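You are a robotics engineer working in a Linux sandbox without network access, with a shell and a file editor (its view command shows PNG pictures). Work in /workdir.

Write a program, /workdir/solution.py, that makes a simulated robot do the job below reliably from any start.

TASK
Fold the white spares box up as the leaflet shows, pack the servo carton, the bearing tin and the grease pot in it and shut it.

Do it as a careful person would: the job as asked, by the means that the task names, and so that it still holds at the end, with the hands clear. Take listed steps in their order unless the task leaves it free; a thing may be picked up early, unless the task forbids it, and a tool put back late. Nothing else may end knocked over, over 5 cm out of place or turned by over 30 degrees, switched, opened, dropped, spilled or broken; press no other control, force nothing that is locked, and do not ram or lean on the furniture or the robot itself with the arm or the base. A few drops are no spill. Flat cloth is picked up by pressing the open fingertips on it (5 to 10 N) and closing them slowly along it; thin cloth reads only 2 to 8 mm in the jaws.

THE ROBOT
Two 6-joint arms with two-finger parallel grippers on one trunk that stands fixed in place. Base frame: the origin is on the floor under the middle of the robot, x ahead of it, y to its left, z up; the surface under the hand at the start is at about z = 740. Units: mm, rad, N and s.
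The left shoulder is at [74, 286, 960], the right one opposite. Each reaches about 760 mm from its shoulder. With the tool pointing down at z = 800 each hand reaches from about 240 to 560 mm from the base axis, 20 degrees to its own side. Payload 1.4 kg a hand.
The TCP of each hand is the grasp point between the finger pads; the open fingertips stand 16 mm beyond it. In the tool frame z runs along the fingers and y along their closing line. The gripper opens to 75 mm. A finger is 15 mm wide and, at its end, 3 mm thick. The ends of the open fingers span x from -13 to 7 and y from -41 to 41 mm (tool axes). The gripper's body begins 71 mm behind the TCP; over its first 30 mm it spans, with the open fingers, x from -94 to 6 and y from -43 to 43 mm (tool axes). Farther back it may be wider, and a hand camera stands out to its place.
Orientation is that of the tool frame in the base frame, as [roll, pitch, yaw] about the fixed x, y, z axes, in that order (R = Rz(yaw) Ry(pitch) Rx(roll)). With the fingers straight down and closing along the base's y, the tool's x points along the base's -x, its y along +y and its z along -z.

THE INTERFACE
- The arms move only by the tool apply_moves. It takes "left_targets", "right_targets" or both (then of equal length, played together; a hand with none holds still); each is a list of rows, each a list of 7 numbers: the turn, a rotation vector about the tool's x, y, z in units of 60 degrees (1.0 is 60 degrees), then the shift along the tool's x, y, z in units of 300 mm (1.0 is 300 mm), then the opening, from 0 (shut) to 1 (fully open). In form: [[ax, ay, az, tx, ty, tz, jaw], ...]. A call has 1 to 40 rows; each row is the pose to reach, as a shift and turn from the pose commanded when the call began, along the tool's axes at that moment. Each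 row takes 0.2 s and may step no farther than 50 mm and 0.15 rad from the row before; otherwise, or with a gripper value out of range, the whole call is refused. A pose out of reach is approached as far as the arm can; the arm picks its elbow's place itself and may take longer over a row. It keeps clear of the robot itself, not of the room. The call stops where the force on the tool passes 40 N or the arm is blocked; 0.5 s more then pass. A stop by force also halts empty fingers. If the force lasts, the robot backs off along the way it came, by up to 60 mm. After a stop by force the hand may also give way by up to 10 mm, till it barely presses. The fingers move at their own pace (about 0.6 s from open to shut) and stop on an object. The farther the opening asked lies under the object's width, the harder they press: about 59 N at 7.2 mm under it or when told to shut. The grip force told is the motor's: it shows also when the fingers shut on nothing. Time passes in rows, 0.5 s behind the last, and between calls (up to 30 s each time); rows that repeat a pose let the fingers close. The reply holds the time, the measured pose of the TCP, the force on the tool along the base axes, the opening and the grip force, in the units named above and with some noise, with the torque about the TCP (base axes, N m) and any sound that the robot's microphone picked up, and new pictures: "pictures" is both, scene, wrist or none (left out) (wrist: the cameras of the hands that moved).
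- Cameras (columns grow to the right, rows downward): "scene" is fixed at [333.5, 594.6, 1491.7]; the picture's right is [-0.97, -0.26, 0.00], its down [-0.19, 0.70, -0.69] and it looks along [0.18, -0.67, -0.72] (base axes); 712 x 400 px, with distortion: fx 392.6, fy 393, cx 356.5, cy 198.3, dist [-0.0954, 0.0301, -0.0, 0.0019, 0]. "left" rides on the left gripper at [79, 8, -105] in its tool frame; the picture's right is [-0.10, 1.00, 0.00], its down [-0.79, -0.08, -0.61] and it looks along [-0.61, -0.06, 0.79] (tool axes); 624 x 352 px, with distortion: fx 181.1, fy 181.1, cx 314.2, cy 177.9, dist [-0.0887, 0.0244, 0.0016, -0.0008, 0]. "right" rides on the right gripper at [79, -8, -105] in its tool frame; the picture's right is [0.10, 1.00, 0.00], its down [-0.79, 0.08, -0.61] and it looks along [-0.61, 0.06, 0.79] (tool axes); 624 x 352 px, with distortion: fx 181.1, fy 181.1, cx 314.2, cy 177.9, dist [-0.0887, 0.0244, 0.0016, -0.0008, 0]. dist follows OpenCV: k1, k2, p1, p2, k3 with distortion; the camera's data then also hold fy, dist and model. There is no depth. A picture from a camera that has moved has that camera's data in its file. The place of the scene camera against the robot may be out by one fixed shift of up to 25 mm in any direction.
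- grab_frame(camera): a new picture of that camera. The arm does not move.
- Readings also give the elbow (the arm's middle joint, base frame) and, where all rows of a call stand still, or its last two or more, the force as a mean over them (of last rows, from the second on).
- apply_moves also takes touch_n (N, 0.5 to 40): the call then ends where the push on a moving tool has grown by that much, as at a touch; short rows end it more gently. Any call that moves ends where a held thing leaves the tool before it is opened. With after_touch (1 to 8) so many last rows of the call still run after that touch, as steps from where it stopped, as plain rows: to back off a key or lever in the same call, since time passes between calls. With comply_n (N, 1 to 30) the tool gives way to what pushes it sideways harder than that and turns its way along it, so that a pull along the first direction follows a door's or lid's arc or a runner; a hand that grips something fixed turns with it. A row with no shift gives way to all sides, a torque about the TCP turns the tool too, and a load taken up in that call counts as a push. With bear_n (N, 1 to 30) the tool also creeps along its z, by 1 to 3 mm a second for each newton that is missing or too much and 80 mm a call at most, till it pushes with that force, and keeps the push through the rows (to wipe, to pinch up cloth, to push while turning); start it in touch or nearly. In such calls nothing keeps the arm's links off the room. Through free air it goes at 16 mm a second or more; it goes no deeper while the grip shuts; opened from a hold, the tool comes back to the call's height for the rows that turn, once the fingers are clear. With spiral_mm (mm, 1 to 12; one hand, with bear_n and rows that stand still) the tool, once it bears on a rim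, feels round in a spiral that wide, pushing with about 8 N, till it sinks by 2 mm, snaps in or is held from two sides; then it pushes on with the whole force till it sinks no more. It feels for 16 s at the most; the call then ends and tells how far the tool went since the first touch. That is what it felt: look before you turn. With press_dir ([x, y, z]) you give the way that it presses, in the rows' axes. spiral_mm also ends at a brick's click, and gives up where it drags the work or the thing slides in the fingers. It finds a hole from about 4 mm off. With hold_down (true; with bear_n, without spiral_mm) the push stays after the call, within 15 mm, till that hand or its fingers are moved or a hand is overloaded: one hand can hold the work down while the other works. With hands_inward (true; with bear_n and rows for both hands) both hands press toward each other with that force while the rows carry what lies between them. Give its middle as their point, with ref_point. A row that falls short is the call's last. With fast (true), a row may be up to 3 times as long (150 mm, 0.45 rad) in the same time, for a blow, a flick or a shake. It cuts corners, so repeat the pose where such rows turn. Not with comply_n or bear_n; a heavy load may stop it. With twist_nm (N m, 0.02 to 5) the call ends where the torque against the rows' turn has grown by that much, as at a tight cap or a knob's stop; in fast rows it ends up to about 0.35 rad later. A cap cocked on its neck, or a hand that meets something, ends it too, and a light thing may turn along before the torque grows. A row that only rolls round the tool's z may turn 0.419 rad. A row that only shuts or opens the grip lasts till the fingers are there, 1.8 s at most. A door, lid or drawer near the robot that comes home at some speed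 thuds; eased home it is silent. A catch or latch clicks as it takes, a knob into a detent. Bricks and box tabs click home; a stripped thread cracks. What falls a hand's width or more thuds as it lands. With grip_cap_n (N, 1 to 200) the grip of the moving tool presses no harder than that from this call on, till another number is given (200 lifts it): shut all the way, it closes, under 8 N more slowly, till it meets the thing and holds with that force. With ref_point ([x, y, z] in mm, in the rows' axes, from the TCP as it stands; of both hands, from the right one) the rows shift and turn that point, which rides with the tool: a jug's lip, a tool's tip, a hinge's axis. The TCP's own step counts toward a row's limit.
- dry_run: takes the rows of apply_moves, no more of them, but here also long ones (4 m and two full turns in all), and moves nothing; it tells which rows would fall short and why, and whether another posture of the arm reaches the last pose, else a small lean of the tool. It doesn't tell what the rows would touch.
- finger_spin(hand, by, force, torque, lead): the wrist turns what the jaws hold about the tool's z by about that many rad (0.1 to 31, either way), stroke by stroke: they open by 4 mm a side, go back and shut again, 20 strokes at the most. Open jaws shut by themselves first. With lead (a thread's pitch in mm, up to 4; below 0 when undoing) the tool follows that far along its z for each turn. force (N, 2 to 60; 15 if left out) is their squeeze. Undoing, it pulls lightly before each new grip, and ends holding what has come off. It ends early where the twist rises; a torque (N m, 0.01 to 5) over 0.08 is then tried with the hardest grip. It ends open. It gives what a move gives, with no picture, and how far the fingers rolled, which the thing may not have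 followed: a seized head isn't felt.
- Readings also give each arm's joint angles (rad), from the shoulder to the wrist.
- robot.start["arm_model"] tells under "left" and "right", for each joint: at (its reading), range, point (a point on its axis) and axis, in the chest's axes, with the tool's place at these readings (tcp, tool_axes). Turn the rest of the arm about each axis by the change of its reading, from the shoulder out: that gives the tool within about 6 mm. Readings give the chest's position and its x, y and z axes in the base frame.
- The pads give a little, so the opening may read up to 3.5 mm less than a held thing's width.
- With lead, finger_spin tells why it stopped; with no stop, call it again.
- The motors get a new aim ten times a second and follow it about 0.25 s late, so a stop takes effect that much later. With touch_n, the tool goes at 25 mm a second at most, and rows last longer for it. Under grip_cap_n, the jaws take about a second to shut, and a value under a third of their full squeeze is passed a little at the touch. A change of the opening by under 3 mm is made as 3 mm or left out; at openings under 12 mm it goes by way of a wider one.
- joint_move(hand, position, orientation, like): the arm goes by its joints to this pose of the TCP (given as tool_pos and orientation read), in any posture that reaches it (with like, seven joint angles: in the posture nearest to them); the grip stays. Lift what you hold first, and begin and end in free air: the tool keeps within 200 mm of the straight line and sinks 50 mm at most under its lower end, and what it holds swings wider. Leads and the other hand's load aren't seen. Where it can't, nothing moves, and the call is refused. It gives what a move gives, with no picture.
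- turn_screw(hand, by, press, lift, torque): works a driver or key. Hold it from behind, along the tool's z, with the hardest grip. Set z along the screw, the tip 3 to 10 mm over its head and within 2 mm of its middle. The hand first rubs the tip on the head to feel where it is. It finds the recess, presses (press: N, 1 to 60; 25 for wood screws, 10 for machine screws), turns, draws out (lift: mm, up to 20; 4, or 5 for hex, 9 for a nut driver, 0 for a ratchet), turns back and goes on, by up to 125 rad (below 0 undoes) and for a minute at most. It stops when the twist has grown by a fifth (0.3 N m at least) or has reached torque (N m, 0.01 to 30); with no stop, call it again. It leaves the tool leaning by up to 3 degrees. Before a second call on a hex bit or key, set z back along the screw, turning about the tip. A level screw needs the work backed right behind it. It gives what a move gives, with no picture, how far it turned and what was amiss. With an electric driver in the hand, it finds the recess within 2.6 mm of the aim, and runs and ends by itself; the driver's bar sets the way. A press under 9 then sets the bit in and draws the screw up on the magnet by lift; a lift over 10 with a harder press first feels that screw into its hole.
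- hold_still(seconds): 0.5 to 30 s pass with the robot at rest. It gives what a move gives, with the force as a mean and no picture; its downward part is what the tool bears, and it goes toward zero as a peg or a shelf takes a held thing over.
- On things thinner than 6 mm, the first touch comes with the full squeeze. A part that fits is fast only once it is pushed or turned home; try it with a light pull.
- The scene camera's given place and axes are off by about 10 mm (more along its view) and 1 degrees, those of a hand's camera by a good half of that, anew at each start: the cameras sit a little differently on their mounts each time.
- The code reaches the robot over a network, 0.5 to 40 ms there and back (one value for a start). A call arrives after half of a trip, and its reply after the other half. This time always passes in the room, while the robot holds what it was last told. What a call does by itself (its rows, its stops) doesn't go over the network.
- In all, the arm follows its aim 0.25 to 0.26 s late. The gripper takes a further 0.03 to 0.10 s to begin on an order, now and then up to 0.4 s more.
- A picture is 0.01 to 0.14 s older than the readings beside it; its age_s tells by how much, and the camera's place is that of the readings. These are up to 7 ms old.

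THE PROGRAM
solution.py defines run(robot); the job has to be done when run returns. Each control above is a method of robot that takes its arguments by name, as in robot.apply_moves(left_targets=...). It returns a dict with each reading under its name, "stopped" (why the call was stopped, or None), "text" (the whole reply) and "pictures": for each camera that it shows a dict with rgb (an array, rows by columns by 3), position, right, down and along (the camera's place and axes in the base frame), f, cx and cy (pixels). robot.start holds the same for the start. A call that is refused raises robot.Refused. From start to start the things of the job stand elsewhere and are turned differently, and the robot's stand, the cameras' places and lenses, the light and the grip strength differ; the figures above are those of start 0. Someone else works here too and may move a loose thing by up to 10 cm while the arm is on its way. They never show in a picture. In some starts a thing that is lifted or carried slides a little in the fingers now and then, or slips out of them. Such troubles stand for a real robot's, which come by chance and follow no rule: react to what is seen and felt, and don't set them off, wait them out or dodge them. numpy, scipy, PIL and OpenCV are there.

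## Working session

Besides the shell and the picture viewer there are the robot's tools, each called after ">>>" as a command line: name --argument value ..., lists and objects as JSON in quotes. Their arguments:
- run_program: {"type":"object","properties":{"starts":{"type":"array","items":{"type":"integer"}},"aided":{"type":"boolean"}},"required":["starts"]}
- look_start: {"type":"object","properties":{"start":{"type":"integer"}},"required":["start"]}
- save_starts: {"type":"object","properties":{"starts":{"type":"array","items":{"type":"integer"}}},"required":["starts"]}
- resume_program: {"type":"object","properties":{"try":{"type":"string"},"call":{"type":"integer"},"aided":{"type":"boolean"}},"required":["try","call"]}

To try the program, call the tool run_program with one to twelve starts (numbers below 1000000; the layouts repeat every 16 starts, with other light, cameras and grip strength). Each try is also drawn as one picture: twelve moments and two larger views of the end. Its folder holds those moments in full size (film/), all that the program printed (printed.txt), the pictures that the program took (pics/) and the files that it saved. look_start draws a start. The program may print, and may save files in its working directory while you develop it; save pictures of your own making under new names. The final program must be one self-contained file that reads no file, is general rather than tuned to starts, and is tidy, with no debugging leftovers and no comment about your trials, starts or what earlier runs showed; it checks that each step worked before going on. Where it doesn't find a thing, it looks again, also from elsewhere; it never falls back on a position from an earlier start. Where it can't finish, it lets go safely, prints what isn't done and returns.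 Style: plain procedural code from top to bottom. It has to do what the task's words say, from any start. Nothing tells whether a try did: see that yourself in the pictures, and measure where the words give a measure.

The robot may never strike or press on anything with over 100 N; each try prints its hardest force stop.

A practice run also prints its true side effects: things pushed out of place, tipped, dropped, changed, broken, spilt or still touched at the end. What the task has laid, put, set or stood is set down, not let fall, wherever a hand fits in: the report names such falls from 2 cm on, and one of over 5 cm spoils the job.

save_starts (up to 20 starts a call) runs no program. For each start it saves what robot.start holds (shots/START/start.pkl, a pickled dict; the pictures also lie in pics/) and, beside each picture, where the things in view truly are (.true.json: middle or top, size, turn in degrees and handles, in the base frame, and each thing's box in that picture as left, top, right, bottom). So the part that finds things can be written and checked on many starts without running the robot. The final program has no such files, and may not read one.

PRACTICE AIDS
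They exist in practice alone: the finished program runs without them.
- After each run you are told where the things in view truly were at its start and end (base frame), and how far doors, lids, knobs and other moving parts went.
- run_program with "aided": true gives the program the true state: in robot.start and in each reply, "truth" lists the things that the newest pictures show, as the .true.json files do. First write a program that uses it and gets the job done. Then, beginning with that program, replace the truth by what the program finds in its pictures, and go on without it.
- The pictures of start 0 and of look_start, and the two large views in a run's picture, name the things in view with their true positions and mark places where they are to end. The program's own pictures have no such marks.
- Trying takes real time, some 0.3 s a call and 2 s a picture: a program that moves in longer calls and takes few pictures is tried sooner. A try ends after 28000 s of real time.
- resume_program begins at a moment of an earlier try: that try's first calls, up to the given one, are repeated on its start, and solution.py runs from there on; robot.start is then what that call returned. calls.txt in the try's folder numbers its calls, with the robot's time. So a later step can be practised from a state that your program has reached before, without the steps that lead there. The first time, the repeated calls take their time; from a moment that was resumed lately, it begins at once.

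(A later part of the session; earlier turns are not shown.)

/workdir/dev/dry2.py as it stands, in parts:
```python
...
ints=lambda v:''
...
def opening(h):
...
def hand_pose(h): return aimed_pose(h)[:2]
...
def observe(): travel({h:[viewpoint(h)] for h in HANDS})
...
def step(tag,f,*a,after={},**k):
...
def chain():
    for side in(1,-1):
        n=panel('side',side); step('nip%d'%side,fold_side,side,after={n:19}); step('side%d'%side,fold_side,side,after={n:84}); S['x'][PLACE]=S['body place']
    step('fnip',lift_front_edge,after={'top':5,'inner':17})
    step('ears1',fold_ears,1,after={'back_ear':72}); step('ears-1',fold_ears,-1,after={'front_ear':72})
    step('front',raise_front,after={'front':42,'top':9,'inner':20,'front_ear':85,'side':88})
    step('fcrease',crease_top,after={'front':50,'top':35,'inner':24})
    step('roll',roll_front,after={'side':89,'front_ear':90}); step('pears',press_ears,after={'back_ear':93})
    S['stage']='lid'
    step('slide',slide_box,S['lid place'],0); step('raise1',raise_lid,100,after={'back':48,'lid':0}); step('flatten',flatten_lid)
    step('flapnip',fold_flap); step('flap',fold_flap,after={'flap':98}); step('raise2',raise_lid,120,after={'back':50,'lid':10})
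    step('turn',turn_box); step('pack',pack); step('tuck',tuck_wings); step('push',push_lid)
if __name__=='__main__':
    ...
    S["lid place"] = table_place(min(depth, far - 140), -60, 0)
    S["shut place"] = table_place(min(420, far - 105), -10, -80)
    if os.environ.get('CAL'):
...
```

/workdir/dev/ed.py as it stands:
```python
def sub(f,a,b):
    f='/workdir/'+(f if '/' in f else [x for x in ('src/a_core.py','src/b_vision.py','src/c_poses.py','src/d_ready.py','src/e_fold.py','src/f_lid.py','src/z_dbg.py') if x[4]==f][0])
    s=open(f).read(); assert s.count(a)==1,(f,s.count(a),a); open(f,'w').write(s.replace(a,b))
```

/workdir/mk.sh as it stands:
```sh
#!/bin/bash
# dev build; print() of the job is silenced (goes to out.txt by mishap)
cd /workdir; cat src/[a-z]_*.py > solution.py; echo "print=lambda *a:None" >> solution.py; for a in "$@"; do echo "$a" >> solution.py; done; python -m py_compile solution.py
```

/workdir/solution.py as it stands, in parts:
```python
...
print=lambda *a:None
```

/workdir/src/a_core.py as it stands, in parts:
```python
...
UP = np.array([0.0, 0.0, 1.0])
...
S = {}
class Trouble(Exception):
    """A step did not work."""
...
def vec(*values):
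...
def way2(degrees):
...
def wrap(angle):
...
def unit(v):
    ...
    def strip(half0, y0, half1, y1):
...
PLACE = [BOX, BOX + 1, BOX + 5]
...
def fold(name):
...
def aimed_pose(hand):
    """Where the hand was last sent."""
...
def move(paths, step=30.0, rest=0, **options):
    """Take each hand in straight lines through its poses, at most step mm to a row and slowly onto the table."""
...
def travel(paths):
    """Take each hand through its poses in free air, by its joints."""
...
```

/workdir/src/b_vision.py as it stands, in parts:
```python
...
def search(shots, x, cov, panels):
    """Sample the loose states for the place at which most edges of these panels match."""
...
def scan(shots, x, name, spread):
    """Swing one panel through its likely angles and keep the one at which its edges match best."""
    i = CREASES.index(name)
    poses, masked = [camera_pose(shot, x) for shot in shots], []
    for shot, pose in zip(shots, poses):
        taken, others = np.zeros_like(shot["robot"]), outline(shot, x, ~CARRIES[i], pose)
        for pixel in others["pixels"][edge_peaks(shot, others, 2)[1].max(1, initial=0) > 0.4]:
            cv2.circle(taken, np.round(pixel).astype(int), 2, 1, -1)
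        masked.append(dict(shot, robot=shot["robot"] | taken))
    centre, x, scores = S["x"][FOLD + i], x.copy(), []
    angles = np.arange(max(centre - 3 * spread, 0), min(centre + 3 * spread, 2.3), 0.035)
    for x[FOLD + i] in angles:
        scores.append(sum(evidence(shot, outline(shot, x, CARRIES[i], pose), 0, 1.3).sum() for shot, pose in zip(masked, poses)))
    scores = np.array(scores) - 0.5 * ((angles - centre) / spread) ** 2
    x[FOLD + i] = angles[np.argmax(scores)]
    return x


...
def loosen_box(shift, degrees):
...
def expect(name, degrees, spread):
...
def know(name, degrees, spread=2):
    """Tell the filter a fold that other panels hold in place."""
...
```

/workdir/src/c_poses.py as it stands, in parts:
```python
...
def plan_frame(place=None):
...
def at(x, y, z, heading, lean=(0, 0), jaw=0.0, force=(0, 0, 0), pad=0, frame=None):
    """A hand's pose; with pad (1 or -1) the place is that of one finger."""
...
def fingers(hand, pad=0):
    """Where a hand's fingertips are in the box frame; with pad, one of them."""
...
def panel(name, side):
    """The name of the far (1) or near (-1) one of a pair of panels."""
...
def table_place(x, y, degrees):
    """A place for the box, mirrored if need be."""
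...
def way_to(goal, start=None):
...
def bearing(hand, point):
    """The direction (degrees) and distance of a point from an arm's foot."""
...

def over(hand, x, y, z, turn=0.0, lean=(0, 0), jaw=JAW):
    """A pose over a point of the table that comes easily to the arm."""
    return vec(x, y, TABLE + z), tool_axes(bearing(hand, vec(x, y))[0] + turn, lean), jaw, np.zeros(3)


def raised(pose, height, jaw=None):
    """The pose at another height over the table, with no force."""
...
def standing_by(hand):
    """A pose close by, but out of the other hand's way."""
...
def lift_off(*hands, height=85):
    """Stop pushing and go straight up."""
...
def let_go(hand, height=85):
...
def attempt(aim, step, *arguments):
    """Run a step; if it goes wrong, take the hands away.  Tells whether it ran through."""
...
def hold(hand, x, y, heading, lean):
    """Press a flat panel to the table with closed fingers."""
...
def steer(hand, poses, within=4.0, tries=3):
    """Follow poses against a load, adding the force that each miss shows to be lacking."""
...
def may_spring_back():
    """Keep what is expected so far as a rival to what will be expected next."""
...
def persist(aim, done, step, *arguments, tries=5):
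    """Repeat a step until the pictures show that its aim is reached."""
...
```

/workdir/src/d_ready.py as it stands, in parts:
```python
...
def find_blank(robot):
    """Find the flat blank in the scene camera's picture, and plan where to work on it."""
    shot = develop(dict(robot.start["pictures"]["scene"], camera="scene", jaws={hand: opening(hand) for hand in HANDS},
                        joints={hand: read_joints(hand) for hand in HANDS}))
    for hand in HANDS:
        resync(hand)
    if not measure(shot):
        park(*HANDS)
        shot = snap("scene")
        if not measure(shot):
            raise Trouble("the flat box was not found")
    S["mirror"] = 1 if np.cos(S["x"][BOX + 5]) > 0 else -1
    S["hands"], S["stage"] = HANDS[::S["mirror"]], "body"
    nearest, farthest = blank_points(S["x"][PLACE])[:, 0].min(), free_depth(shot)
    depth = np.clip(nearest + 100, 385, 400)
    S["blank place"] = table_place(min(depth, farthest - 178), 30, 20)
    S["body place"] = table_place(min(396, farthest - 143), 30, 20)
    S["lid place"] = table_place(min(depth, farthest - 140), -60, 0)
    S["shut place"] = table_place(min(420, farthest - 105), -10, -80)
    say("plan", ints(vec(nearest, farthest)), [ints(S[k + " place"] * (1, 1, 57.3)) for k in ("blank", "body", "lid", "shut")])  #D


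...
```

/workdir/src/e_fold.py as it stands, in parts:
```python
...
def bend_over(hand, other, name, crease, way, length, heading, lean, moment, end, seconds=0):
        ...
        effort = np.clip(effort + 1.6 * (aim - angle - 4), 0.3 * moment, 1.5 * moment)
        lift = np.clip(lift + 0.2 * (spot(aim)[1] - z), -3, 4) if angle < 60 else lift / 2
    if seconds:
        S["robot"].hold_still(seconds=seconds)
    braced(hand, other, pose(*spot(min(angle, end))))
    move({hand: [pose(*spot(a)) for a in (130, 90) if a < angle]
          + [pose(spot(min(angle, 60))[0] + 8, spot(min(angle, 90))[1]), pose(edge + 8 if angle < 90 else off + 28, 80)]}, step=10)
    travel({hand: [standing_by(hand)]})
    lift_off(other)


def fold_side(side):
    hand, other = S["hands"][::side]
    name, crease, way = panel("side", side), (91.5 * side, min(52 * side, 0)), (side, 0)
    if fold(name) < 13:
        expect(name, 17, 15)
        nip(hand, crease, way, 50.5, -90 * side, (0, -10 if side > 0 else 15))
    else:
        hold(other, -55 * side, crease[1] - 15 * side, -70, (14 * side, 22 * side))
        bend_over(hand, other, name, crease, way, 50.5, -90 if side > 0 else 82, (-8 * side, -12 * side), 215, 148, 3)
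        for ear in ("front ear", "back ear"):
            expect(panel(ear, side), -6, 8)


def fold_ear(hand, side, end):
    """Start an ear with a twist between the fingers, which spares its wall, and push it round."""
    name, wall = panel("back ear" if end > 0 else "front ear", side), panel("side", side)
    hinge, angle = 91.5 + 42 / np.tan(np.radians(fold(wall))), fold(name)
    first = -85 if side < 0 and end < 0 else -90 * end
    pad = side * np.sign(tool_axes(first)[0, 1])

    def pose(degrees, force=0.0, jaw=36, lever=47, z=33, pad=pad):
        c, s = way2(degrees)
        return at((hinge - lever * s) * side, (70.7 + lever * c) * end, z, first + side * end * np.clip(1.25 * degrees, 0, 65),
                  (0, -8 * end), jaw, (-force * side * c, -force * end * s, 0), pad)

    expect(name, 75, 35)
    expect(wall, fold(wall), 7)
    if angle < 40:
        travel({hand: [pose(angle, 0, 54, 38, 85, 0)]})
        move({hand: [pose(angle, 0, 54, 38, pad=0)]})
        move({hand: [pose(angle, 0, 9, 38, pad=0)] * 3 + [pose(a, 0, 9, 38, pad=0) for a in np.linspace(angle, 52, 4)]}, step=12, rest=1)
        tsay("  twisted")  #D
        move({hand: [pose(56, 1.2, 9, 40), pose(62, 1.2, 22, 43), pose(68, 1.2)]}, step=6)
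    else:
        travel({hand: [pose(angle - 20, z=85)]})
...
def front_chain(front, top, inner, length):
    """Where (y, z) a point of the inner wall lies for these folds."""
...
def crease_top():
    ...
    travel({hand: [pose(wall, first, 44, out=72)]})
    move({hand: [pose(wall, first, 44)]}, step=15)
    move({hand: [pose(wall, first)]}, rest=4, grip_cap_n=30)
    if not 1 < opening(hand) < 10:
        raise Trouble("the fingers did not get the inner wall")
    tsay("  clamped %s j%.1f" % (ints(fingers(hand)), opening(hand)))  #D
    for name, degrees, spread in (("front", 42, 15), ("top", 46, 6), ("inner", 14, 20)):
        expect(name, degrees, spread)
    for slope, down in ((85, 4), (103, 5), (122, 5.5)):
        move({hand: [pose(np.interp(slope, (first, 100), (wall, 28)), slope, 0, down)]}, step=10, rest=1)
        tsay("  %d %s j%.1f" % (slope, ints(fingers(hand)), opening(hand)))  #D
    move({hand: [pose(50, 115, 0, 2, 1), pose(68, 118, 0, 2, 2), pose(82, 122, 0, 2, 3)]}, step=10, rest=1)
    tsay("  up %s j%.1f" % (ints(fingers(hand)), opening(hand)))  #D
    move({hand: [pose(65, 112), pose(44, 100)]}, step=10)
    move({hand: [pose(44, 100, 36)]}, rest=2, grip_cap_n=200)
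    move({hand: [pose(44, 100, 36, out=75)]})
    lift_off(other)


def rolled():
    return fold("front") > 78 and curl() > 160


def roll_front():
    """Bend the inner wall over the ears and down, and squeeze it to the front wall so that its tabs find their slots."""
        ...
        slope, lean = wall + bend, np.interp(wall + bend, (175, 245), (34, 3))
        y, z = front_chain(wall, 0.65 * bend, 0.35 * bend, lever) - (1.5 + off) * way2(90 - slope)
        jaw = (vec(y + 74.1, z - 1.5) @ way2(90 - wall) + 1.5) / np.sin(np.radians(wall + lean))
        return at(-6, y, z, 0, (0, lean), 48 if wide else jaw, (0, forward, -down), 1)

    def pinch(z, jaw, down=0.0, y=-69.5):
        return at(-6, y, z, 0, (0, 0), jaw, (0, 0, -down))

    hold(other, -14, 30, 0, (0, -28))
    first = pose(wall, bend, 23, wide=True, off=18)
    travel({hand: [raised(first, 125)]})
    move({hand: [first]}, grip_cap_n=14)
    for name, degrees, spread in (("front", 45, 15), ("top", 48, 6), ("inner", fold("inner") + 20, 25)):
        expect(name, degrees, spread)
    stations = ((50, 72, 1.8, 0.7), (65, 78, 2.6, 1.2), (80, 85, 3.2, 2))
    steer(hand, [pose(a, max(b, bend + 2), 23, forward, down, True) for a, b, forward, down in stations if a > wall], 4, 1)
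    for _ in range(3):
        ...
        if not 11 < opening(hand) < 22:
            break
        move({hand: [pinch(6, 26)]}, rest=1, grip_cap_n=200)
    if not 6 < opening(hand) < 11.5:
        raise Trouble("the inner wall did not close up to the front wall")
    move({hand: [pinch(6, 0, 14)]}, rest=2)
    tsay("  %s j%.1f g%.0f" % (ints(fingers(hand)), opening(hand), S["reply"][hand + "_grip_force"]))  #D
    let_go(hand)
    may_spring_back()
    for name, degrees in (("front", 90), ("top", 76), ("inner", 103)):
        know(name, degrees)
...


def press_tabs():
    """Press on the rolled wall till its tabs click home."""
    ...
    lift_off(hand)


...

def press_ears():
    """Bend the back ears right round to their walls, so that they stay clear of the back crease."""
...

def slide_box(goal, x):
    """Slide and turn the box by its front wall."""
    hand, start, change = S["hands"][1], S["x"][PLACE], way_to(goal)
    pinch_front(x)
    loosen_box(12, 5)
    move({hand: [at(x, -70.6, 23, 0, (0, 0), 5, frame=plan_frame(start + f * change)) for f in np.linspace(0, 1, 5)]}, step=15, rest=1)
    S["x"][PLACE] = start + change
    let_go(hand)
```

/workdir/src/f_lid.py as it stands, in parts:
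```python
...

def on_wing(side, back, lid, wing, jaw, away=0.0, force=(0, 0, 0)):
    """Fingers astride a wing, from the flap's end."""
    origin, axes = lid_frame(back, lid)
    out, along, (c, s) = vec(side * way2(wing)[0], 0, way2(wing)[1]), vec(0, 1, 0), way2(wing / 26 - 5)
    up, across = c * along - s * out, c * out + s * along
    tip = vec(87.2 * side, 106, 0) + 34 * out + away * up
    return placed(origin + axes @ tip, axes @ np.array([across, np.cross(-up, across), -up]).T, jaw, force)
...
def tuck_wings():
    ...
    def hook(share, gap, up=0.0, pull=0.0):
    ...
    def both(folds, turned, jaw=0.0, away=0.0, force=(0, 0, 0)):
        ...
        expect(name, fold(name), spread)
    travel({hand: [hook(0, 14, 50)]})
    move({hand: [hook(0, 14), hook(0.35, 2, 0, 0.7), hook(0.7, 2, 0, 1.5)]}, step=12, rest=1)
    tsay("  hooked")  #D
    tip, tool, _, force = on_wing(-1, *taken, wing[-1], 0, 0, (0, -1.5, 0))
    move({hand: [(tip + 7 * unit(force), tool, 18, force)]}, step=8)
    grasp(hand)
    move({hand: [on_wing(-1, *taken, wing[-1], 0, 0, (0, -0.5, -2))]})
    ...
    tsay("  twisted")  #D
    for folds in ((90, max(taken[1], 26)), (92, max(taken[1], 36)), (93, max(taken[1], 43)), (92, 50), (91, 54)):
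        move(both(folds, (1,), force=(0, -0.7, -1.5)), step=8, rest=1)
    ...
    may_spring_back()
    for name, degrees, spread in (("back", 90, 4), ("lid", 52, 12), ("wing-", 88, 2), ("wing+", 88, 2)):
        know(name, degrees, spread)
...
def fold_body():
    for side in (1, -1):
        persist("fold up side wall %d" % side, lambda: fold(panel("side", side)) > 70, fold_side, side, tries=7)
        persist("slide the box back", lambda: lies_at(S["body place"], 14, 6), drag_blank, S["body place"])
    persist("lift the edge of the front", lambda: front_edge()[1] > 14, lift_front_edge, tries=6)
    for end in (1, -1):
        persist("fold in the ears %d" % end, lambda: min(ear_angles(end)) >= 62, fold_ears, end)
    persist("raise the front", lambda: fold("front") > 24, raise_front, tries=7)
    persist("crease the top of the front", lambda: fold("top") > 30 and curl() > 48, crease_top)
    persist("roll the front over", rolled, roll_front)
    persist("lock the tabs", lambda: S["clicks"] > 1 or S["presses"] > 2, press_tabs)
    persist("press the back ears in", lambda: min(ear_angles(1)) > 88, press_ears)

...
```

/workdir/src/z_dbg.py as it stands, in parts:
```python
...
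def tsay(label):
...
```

```bash
cd /workdir/dev; cat > p1.py <<'E'
from ed import sub
sub('b','max(centre - 3 * spread, 0), min(centre + 3 * spread, 2.3)','max(centre - 4 * spread, 0), min(centre + 4 * spread, 2.3)')
sub('e','    expect(name, 75, 35)\n','    expect(name, 80, 21)\n')
# crease_top closed loop
sub('e','''    for slope, down in ((85, 4), (103, 5), (122, 5.5)):
        move({hand: [pose(np.interp(slope, (first, 100), (wall, 28)), slope, 0, down)]}, step=10, rest=1)
        tsay("  %d %s j%.1f" % (slope, ints(fingers(hand)), opening(hand)))  #D
''','''    push = 3.5
    for slope in (max(first, 72), 88, 105, 122):
        for _ in range(3):
            # The front wall is kept low, or it would swing up in place of the crease.
            c, s = way2(wall)
            move({hand: [pose(28, slope, 0, push * c, -push * s)]}, step=10, rest=1)
            y, z = fingers(hand)[1:] - front_chain(0, 0, 0, -57.9)
            wall = np.degrees(np.arctan2(z, -y))
            push = np.clip(push + 0.08 * (wall - 24), 3.5, 7.5)
            tsay("  %d wall %d push %.1f j%.1f" % (slope, wall, push, opening(hand)))  #D
            if wall < 44:
                break
''')
# roll end
a=open('../src/e_fold.py').read()
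i=a.index('    def pinch(z, jaw, down=0.0, y=-69.5):'); j=a.index('    hold(other, -14, 30, 0, (0, -28))')
a=a[:i]+a[j:]
i=a.index('    lift_off(other)\n    move({hand: [pinch(13, 26, 1, -65)]}'); j=a.index('def press_tabs():')
a=a[:i]+'''    lift_off(other)
    travel({other: [standing_by(other)]})
    move({hand: [at(-6, -65, 13, 0, (0, 0), 26, -UP)]}, step=6, rest=1)
    close_front()


def close_front():
    """Squeeze the inner wall to the front wall, and tip the hand so that the inner finger drives the tabs into their slots."""
    hand = S["hands"][1]

    def pose(jaw, down=0.0, lean=0.0):
        return at(-6, -69.5 - 0.4 * lean, 13 - 0.1 * lean, 0, (0, -lean), jaw, (0, 0, -down))

    for _ in range(4):
        move({hand: [pose(26)]}, step=6, rest=1, grip_cap_n=200)
        move({hand: [pose(0)]}, rest=7, grip_cap_n=45)
        tsay("  %s j%.1f g%.0f" % (ints(fingers(hand)), opening(hand), S["reply"][hand + "_grip_force"]))  #D
        if not 11 < opening(hand) < 22:
            break
    if not 6 < opening(hand) < 11.5:
        raise Trouble("the inner wall did not close up to the front wall")
    for lean, down, grip in ((10, 9, 25), (20, 11, 25), (20, 3, 8)):
        move({hand: [pose(0, down, lean)]}, step=6, rest=2, grip_cap_n=grip)
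        tsay("  lean %d %s j%.1f g%.0f" % (np.degrees(np.arcsin(-hand_pose(hand)[1][:, 2] @ plan_frame()[1][:, 1])), ints(fingers(hand)), opening(hand), S["reply"][hand + "_grip_force"]))  #D
    move({hand: [pose(0, 0, 20)]})
    move({hand: [pose(40, 0, 20)]}, rest=2, grip_cap_n=200)
    move({hand: [pose(40, 0, 8), at(-6, -71, 40, 0, (0, 0), 40), at(-6, -71, 85, 0, (0, 0), 40)]}, step=20)
    may_spring_back()
    for name, degrees in (("front", 90), ("top", 82), ("inner", 97)):
        know(name, degrees)
    for side in (-1, 1):
        expect(panel("side", side), 89, 3)
        expect(panel("front ear", side), 90, 1)


'''+a[j:]
i=a.index('def press_tabs():'); j=a.index('def press_ears():')
a=a[:i]+'''def locked():
    """Whether the front stands rolled and its tabs were heard to click, or have stood several tries."""
    return rolled() and (S["clicks"] > 1 or S["presses"] > 3)


def lock_front():
    """Roll the front; then press on it till its tabs click home, and squeeze it again if they don't."""
    hand = S["hands"][1]
    if not rolled():
        return roll_front()
    travel({hand: [at(-6, -71, 72, 0)]})
    for down in (5, 16, 25):
        move({hand: [at(-6, -71, 56, 0, (0, 0), 0, (0, 0, -down))]}, step=6, rest=2)
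        tsay("  %s" % ints(fingers(hand)))  #D
    S["presses"] += 1
    lift_off(hand)
    if S["clicks"] < 2:
        move({hand: [at(-6, -70, z, 0, (0, 0), 40) for z in (85, 30)]})
        close_front()


def front_grip(x, z, jaw, turn, down=0.0, lean=0, place=None):
    return at(x, -70.6, z, turn, (lean, 0), jaw, (0, 0, -down), frame=plan_frame(place))


def pinch_front(x, down=0.0, lean=0, turn=None):
    """Take the rolled front wall between the fingers."""
    hand = S["hands"][1]
    if turn is None:
        turn = min((0, 180), key=lambda turn: wrist_turn(hand, front_grip(x, 22, 0, turn)))
    travel({hand: [front_grip(x, 85, 45, turn, 0, lean)]})
    move({hand: [front_grip(x, 22, 45, turn, 0, lean)]})
    move({hand: [front_grip(x, 22, 5, turn, 0, lean)]}, rest=4)
    if not 5.5 < opening(hand) < 16:
        raise Trouble("the fingers did not get the front wall")
    if down:
        move({hand: [front_grip(x, 21, 5, turn, down, lean)]})


'''+a[j:]
i=a.index('def slide_box(goal, x):')
a=a[:i]+'''def slide_box(goal, x):
    """Slide and turn the box by its front wall, as far toward a place as the wrist turns."""
    hand, start, change = S["hands"][1], S["x"][PLACE], way_to(goal)
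    places = [start + f * change for f in np.linspace(0, 1, 9)]
    counts = {turn: np.cumprod([wrist_turn(hand, front_grip(x, 23, 5, turn, place=place)) < 102 for place in places]).sum()
              for turn in (0, 180)}
    turn = max(counts, key=counts.get)
    pinch_front(x, turn=turn)
    loosen_box(12, 5)
    move({hand: [front_grip(x, 23, 5, turn, place=place) for place in places[:counts[turn]]]}, step=15, rest=1)
    S["x"][PLACE] = places[counts[turn] - 1]
    let_go(hand)
'''
a=a.replace('''def rolled():''','''def right_side(side):
    """Push a side wall that has sagged outward upright again."""
    other, hand = S["hands"]
    name = panel("side", side)
    out = 96 + 42 / np.tan(np.radians(fold(name)))

    def pose(x, z, force=0.0):
        return at(x * side, -25, z, -70, (-4 * side, 15), 0, (-force * side, 0, 0))

    hold(other, -14, 30, 0, (0, -28))
    expect(name, 82, 7)
    travel({hand: [pose(out + 12, 85)]})
    move({hand: [pose(out + 12, 40)]})
    steer(hand, [pose(94, 40, 3)], 3, 2)
    move({hand: [pose(out + 6, 40), pose(out + 6, 85)]}, step=15)
    lift_off(other)


def rolled():''')
open('../src/e_fold.py','w').write(a)
sub('c','''def over(hand,''','''def wrist_turn(hand, pose):
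    """By how many degrees a hand with its fingers down is turned on its arm."""
    heading = np.arctan2(-pose[1][1, 0], -pose[1][0, 0])
    return abs(np.degrees(wrap(heading - np.radians(bearing(hand, pose[0])[0]))))


def over(hand,''')
sub('d','table_place(min(420, farthest - 105), -10, -80)','table_place(min(420, farthest - 105), 0, -90)')
sub('f','''    persist("roll the front over", rolled, roll_front)
    persist("lock the tabs", lambda: S["clicks"] > 1 or S["presses"] > 2, press_tabs)
''','''    for side in (1, -1):
        if fold(panel("side", side)) < 77 and not rolled():
            attempt("set a side wall upright", right_side, side)
            observe()
    persist("roll the front over and lock it", locked, lock_front, tries=9)
''')
# tuck
sub('f','''def on_wing(side, back, lid, wing, jaw, away=0.0, force=(0, 0, 0)):
    """Fingers astride a wing, from the flap's end."""''','''def on_wing(side, back, lid, wing, jaw, away=0.0, force=(0, 0, 0), cross=0.0, aside=0.0):
    """Fingers astride a wing, from the flap's end or (with cross) more from its outer edge."""''')
sub('f','way2(wing / 26 - 5)','way2(wing / 26 - 5 - cross)')
sub('f','tip = vec(87.2 * side, 106, 0) + 34','tip = vec((87.2 + aside) * side, 106, 0) + 34')
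sub('f','''    travel({hand: [hook(0, 14, 50)]})
    move({hand: [hook(0, 14), hook(0.35, 2, 0, 0.7), hook(0.7, 2, 0, 1.5)]}, step=12, rest=1)
    tsay("  hooked")  #D
    tip, tool, _, force = on_wing(-1, *taken, wing[-1], 0, 0, (0, -1.5, 0))
    move({hand: [(tip + 7 * unit(force), tool, 18, force)]}, step=8)
''','''    if wing[-1] < 25:
        travel({hand: [hook(0, 14, 50)]})
        move({hand: [hook(0, 14), hook(0.35, 2, 0, 0.7), hook(0.7, 2, 0, 1.5)]}, step=12, rest=1)
        tsay("  hooked")  #D
        tip, tool, _, force = on_wing(-1, *taken, wing[-1], 0, 0, (0, -1.5, 0))
        move({hand: [(tip + 7 * unit(force), tool, 18, force)]}, step=8)
    else:
        travel({hand: [on_wing(-1, *rest, wing[-1], 45, 45, cross=45)]})
        move({hand: [on_wing(-1, *rest, wing[-1], 45, -5, cross=45)]}, step=15)
        move({hand: [on_wing(-1, *rest, wing[-1], 0, -5, cross=45)]}, rest=5, grip_cap_n=12)
        tsay("  nipped j%.1f" % opening(hand))  #D
        move({hand: [on_wing(-1, *rest + f * (taken - rest), wing[-1], 0, -3, (0, -1.5 * f, 0), 45 * (1 - f))
                     for f in (0.25, 0.5, 0.75, 1)]}, step=10)
''')
a=open('../src/f_lid.py').read()
i=a.index('    for folds in ((90, max(taken[1], 26))'); j=a.index('    may_spring_back()\n    for name, degrees, spread in (("back", 90, 4)')
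a=a[:i]+'''    for folds in ((91, max(taken[1], 26)), (94, max(taken[1], 34)), (95, max(taken[1], 41)), (95, 48), (94, 55), (92, 62)):
        move(both(folds, (1,), force=(0, -0.7, -1.5)), step=8, rest=1)
        tsay("  %d,%d %s" % (*folds, " ".join("%s j%.1f" % (ints((hand_pose(h)[0] - aimed_pose(h)[0]) @ plan_frame()[1]), opening(h)) for h in S["hands"])))  #D
    move(both(folds, (1,)))
    move(both(folds, (1,), 14), rest=2, grip_cap_n=200)
    move({h: [on_wing(side, *folds, 90, 14, 30), on_wing(side, *folds, 90, 14, 34, aside=28)] for h, side in sides.items()}, step=10)
    tsay("  off")  #D
    move({h: [raised(on_wing(side, 84, 45, 90, 14, 34, aside=35), 185)] for h, side in sides.items()})
'''+a[j:]
a=a.replace('("lid", 52, 12)','("lid", 60, 12)')
open('../src/f_lid.py','w').write(a)
# dry tool
sub('dev/dry2.py',"{'nip':","{'close_front':9,'crease_top':3,'nip':")
sub('dev/dry2.py',"far - 105), -10, -80)","far - 105), 0, -90)")
sub('dev/dry2.py',"    step('roll',roll_front,","    step('right1',right_side,1); step('right-1',right_side,-1)\n    step('roll',roll_front,")
sub('dev/dry2.py',"step('turn',turn_box); step('pack',pack); step('tuck',tuck_wings); step('push',push_lid)","step('turn',turn_box); step('turn2',turn_box); step('pack',pack); step('tuck',tuck_wings,after=dict(back=44,lid=26,wing=50)); step('tuck2',tuck_wings,after=dict(back=90,lid=60,wing=88)); step('push',push_lid)")
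E
python p1.py; for a in "1 700 250" "-1 524 150"; do python dry2.py $a fcrease right roll turn tuck push pack | cut -c1-420; done
```

```text
fcrease      21s r:tab+=-5(fback@crease_top:216<chain:124) r:inner=-9(fback@crease_top:216<chain:124)
fcrease/obs   1s 
right1       13s arms=16(j5/cam@steer:146<right_side:244) l:back ear+=-1(fback@hold:132<right_side:240) lean=-13(r@right_side:242<chain:125) r~tab+=-2(tip@right_side:242<chain:125) r~inner=0(tip@right_side:242<chain:125) r:inner=-2(fback@steer:146<right_side:244)
right1/obs    3s r~inner=8(tip@observe:28<chain:125) r~tab+=5(tip@observe:28<chain:125)
right-1      13s l:back ear+=-3(fback@hold:132<right_side:240) r~tab-=9(tip@right_side:242<chain:125) r~inner=8(tip@right_side:242<chain:125) r:inner=-7(fback@steer:146<right_side:244) r:tab-=-2(fback@steer:146<right_side:244)
right-1/obs   3s r~inner=7(tip@observe:28<chain:125)
roll         35s l:back ear+=-3(fback@hold:132<roll_front:265) r:inner=-15(fback@steer:146<roll_front:280) r:tab+=-11(fback@close_front:309<roll_front:286)
roll/obs      1s 
turn         11s 
turn/obs      3s lean=-7(r@observe:28<chain:130)
turn2        13s 
turn2/obs     3s 
pack         52s 
pack/obs      2s 
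tuck         51s arms=-26(C:body/j5#2/4@lift_off:92<let_go:98) joint=0(r6@tuck_wings:141<chain:130) beam=22(C:rcam) lean=-17(l@tuck_wings:126<chain:130)
tuck/obs      2s 
tuck2        49s arms=-1(C:body/j5#2/4@lift_off:92<let_go:98) joint=0(r6@tuck_wings:141<chain:130) beam=22(C:rcam) lean=-5(r@tuck_wings:141<chain:130)
tuck2/obs     2s 
push         19s l:lid=-15(fback@push_lid:183<chain:130) l:flap=-14(fback@push_lid:183<chain:130) l~lid=-4(finger@push_lid:182<chain:130) l~flap=-4(finger@push_lid:182<chain:130)
push/obs      3s 
fcrease      21s beam=25(C:rcam) l:tab-=-5(fback@crease_top:216<chain:124) l:inner=-9(fback@crease_top:216<chain:124)
fcrease/obs   1s 
right1       13s arms=12(cam/j5@steer:146<right_side:244) far=-513(lfback) r:back ear-=-1(fback@hold:132<right_side:240) lean=-11(l@right_side:242<chain:125) l~tab-=0(tip@right_side:242<chain:125) l~inner=2(tip@right_side:242<chain:125)
right1/obs    3s l~inner=10(tip@observe:28<chain:125) l~tab-=7(tip@observe:28<chain:125)
right-1      13s r:back ear-=-3(fback@hold:132<right_side:240) l~tab+=9(tip@right_side:242<chain:125) l~inner=8(tip@right_side:242<chain:125) l:inner=-7(fback@steer:146<right_side:244) l:tab+=-2(fback@steer:146<right_side:244)
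right-1/obs   3s l~inner=7(tip@observe:28<chain:125)
roll         35s r:back ear-=-3(fback@hold:132<roll_front:265) l:inner=-15(fback@steer:146<roll_front:280) l:tab-=-11(fback@close_front:309<roll_front:286)
roll/obs      1s 
turn         11s 
turn/obs      3s lean=-7(l@observe:28<chain:130)
turn2        13s 
turn2/obs     3s 
pack         52s far=-556(rfback)
pack/obs      2s 
tuck         51s arms=-26(C:j5/body#2/4@lift_off:92<let_go:98) joint=0(l6@tuck_wings:141<chain:130) beam=21(C:rcam) far=-523(rtip) lean=-17(r@tuck_wings:126<chain:130)
tuck/obs      2s 
tuck2        49s arms=-1(C:j5/body#2/4@lift_off:92<let_go:98) joint=0(l6@tuck_wings:141<chain:130) beam=21(C:rcam) lean=-5(l@tuck_wings:141<chain:130)
tuck2/obs     2s 
push         19s r:lid=-15(fback@push_lid:183<chain:130) r:flap=-14(fback@push_lid:183<chain:130) r~lid=-4(finger@push_lid:182<chain:130) r~flap=-4(finger@push_lid:182<chain:130)
push/obs      3s 
```

```bash
cd /workdir/dev; cat > p2.py <<'E'
from ed import sub
sub('e','''        return at(x * side, -25, z, -70, (-4 * side, 15), 0, (-force * side, 0, 0))

    hold(other, -14, 30, 0, (0, -28))''','''        return at(x * side, -40, z, 0 if side > 0 else 70, (-4 * side, 10), 0, (-force * side, 0, 0))

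    hold(other, -14 - 26 * side, 45, 0, (0, -30))''')
sub('e','''    travel({hand: [pose(out + 12, 85)]})''','''    travel({hand: [pose(out + 12, 125)]})''')
sub('e','pose(out + 6, 40), pose(out + 6, 85)]','pose(out + 6, 40), pose(out + 6, 125)]')
sub('f','pinch_front(50, 5)','pinch_front(58, 5, -18)')
sub('f','at(130, -70, 150, 0, (0, 0), 40)','at(150, -40, 150, 180, (0, 0), 40)')
E
python p2.py; for a in "1 700 250" "-1 524 150"; do ARMS=60 python dry2.py $a right tuck | cut -c1-420; done
```

```text
right1       12s l:back ear-=-3(fback@hold:132<right_side:240) lean=-23(r@right_side:245<chain:125)
right1/obs    2s 
right-1      14s l:back ear+=-13(fback@hold:132<right_side:240)
right-1/obs   3s 
tuck         41s arms=33(j5/j5@tuck_wings:147<chain:130) joint=5(l4@tuck_wings:127<chain:130) beam=22(C:rcam) lean=-17(l@tuck_wings:126<chain:130)
tuck/obs      2s 
tuck2        42s arms=33(j5/j5@tuck_wings:147<chain:130) beam=22(C:rcam)
tuck2/obs     2s 
right1       12s beam=19(C:rcam) r:back ear+=-3(fback@hold:132<right_side:240) lean=-21(l@right_side:242<chain:125)
right1/obs    2s 
right-1      14s r:back ear-=-13(fback@hold:132<right_side:240)
right-1/obs   3s 
tuck         41s arms=33(j5/j5@tuck_wings:147<chain:130) joint=6(r4@tuck_wings:127<chain:130) beam=21(C:rcam) far=-523(rtip) lean=-17(r@tuck_wings:126<chain:130)
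tuck/obs      2s 
tuck2        42s arms=33(j5/j5@tuck_wings:147<chain:130) beam=21(C:rcam)
tuck2/obs     2s 
```

```bash
cd /workdir/dev; python - <<'E'
from ed import sub
sub('e','hold(other, -14 - 26 * side, 45, 0, (0, -30))','hold(other, -36 if side > 0 else -16, 40, 0, (0, -30))')
E
ARMS=60 python dry2.py 1 700 250 right | cut -c1-300; awk '/CK slide the box over/{f=1} f{print} /CK raise the lid/{exit}' ../runs/065_start7/out.txt | cut -c1-110 | grep -v "^  aim"
```

```text
right1       13s l:back ear+=0(fback@hold:132<right_side:240) lean=-23(r@right_side:245<chain:125)
right1/obs    2s 
right-1      14s arms=53(body/fback) l:back ear+=-6(fback@hold:132<right_side:240)
right-1/obs   3s 
CK slide the box over 421
  tilted | box=401,-72,0,8 I=95
  miss 1,4,-3 F0,-2,0 j0 | box=397,-71,0,0 lid=28
  miss -1,3,-1 F0,-1,0 j0 | 
  miss 2,0,1 F0,-1,0 j0 | box=397,-70,0,0
  let go | B=30
OBS t693 720/1077 err -3,0,0 T-13 I+7 | B=28 box=397,-62,0,0 lid=10 T=84
  tilted | box=397,-61,0,0
  miss 1,4,-3 F0,-2,0 j0 | box=397,-61,0,1 lid=22
  miss 0,4,-3 F0,-1,0 j0 | 
  miss 1,0,2 F0,-1,-1 j0 | B=83
  let go | B=35 box=397,-61,0,0 lid=11
OBS t725 731/1137 err -3,-1,-1 T-13 I+7 | 
CK raise the back wall 460
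OBS t752 674/1036 err -2,0,-1 lid+5 T-14 I+7 B-3 | B=4 box=397,-60,0,0 lid=4
CK lay the lid down 476
  shut w67.3 in-22.2 F1,2,26 | box=397,-58,0,7
  up w57.9 | flap=46
OBS t772 718/1036 err -2,1,-1 lid+4 T-14 I+8 | box=397,-60,0,0 flap=20
  touch 43,2 off 1.4 | box=397,-59,0,9
OBS t810 749/1164 err -2,-1,-1 lid+3 T-15 I+8 | B=6 box=397,-60,0,0 flap=101
CK fold the flap 513
  tilted | box=397,-59,0,0
  miss 1,6,-4 F0,-3,0 j0 | lid=20
  miss 0,5,-2 F0,-1,0 j0 | 
  miss 1,-4,3 F0,0,-1 j0 | 
  miss -1,0,2 F0,-1,-1 j0 | 
  miss 1,-4,2 F0,0,-1 j0 | lid=29
  let go | B=42
OBS t844 621/1000 err -2,-2,-1 T-15 I+8 | lid=10
CK raise the lid 534
```

```bash
cd /workdir/dev; python - <<'E'
from ed import sub
sub('f','raise_lid, 100)','raise_lid, 112)')
E
cat > /workdir/s.py <<'E'
#!/usr/bin/env python3
# s.py RUN : compact summary per start (tries per aim when >usual, troubles, vision faults)
import sys,glob,re
for d in sorted(glob.glob('/workdir/runs/%03d_*'%int(sys.argv[1])),key=lambda d:int(re.findall(r'\d+',d)[-1])):
    try: L=open(d+'/out.txt').read().split('\n')
    except OSError: print(d,'no log'); continue
    o=[]; n=0; ex=[]; low=9
    for l in L:
        if l.startswith('OBS'):
            n+=1; a,b=map(int,re.search(r'(\d+)/(\d+)',l).groups()); low=min(low,a/max(b,1))
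            if 'VIS!' in l: ex.append(re.sub(r' (T|I)[-+]1?\d\b','',l.split('|')[0])[4:])
        if l.startswith('TROUBLE'): ex.append('T:'+re.sub(r'a move ended early: stopped in |; the comm.*?\[|\(the read.*?\[|[\'()\[\]]|the ','',l[8:].split('|')[0])[:130])
        if 'DESYNC' in l: ex.append(l.strip())
        if l.startswith('CK'):
            w=l.split()[1:-1]; name=''.join(x[:4] for x in w if x not in('the','up','in','of','over','and','it'))[:14]
            if n or ex: o.append(name+(str(n) if n>1 else '')+(' {%s}'%'; '.join(ex) if ex else ''))
            n=0; ex=[]
        if l.startswith('EXC'): o.append('{%s} %d obs %s'%('; '.join(ex[:5]),n,l[:170]))
        if l.startswith('END'): o.append('minmatch %.2f '%low+re.sub(r' (FE.|BE-|S.|W-|cpu)[= ]\d+','',l))
    print('==',d.split('_')[-1],' '.join(o))
E
chmod +x /workdir/s.py; cd /workdir; ./mk.sh
```

```text
(no output)
```

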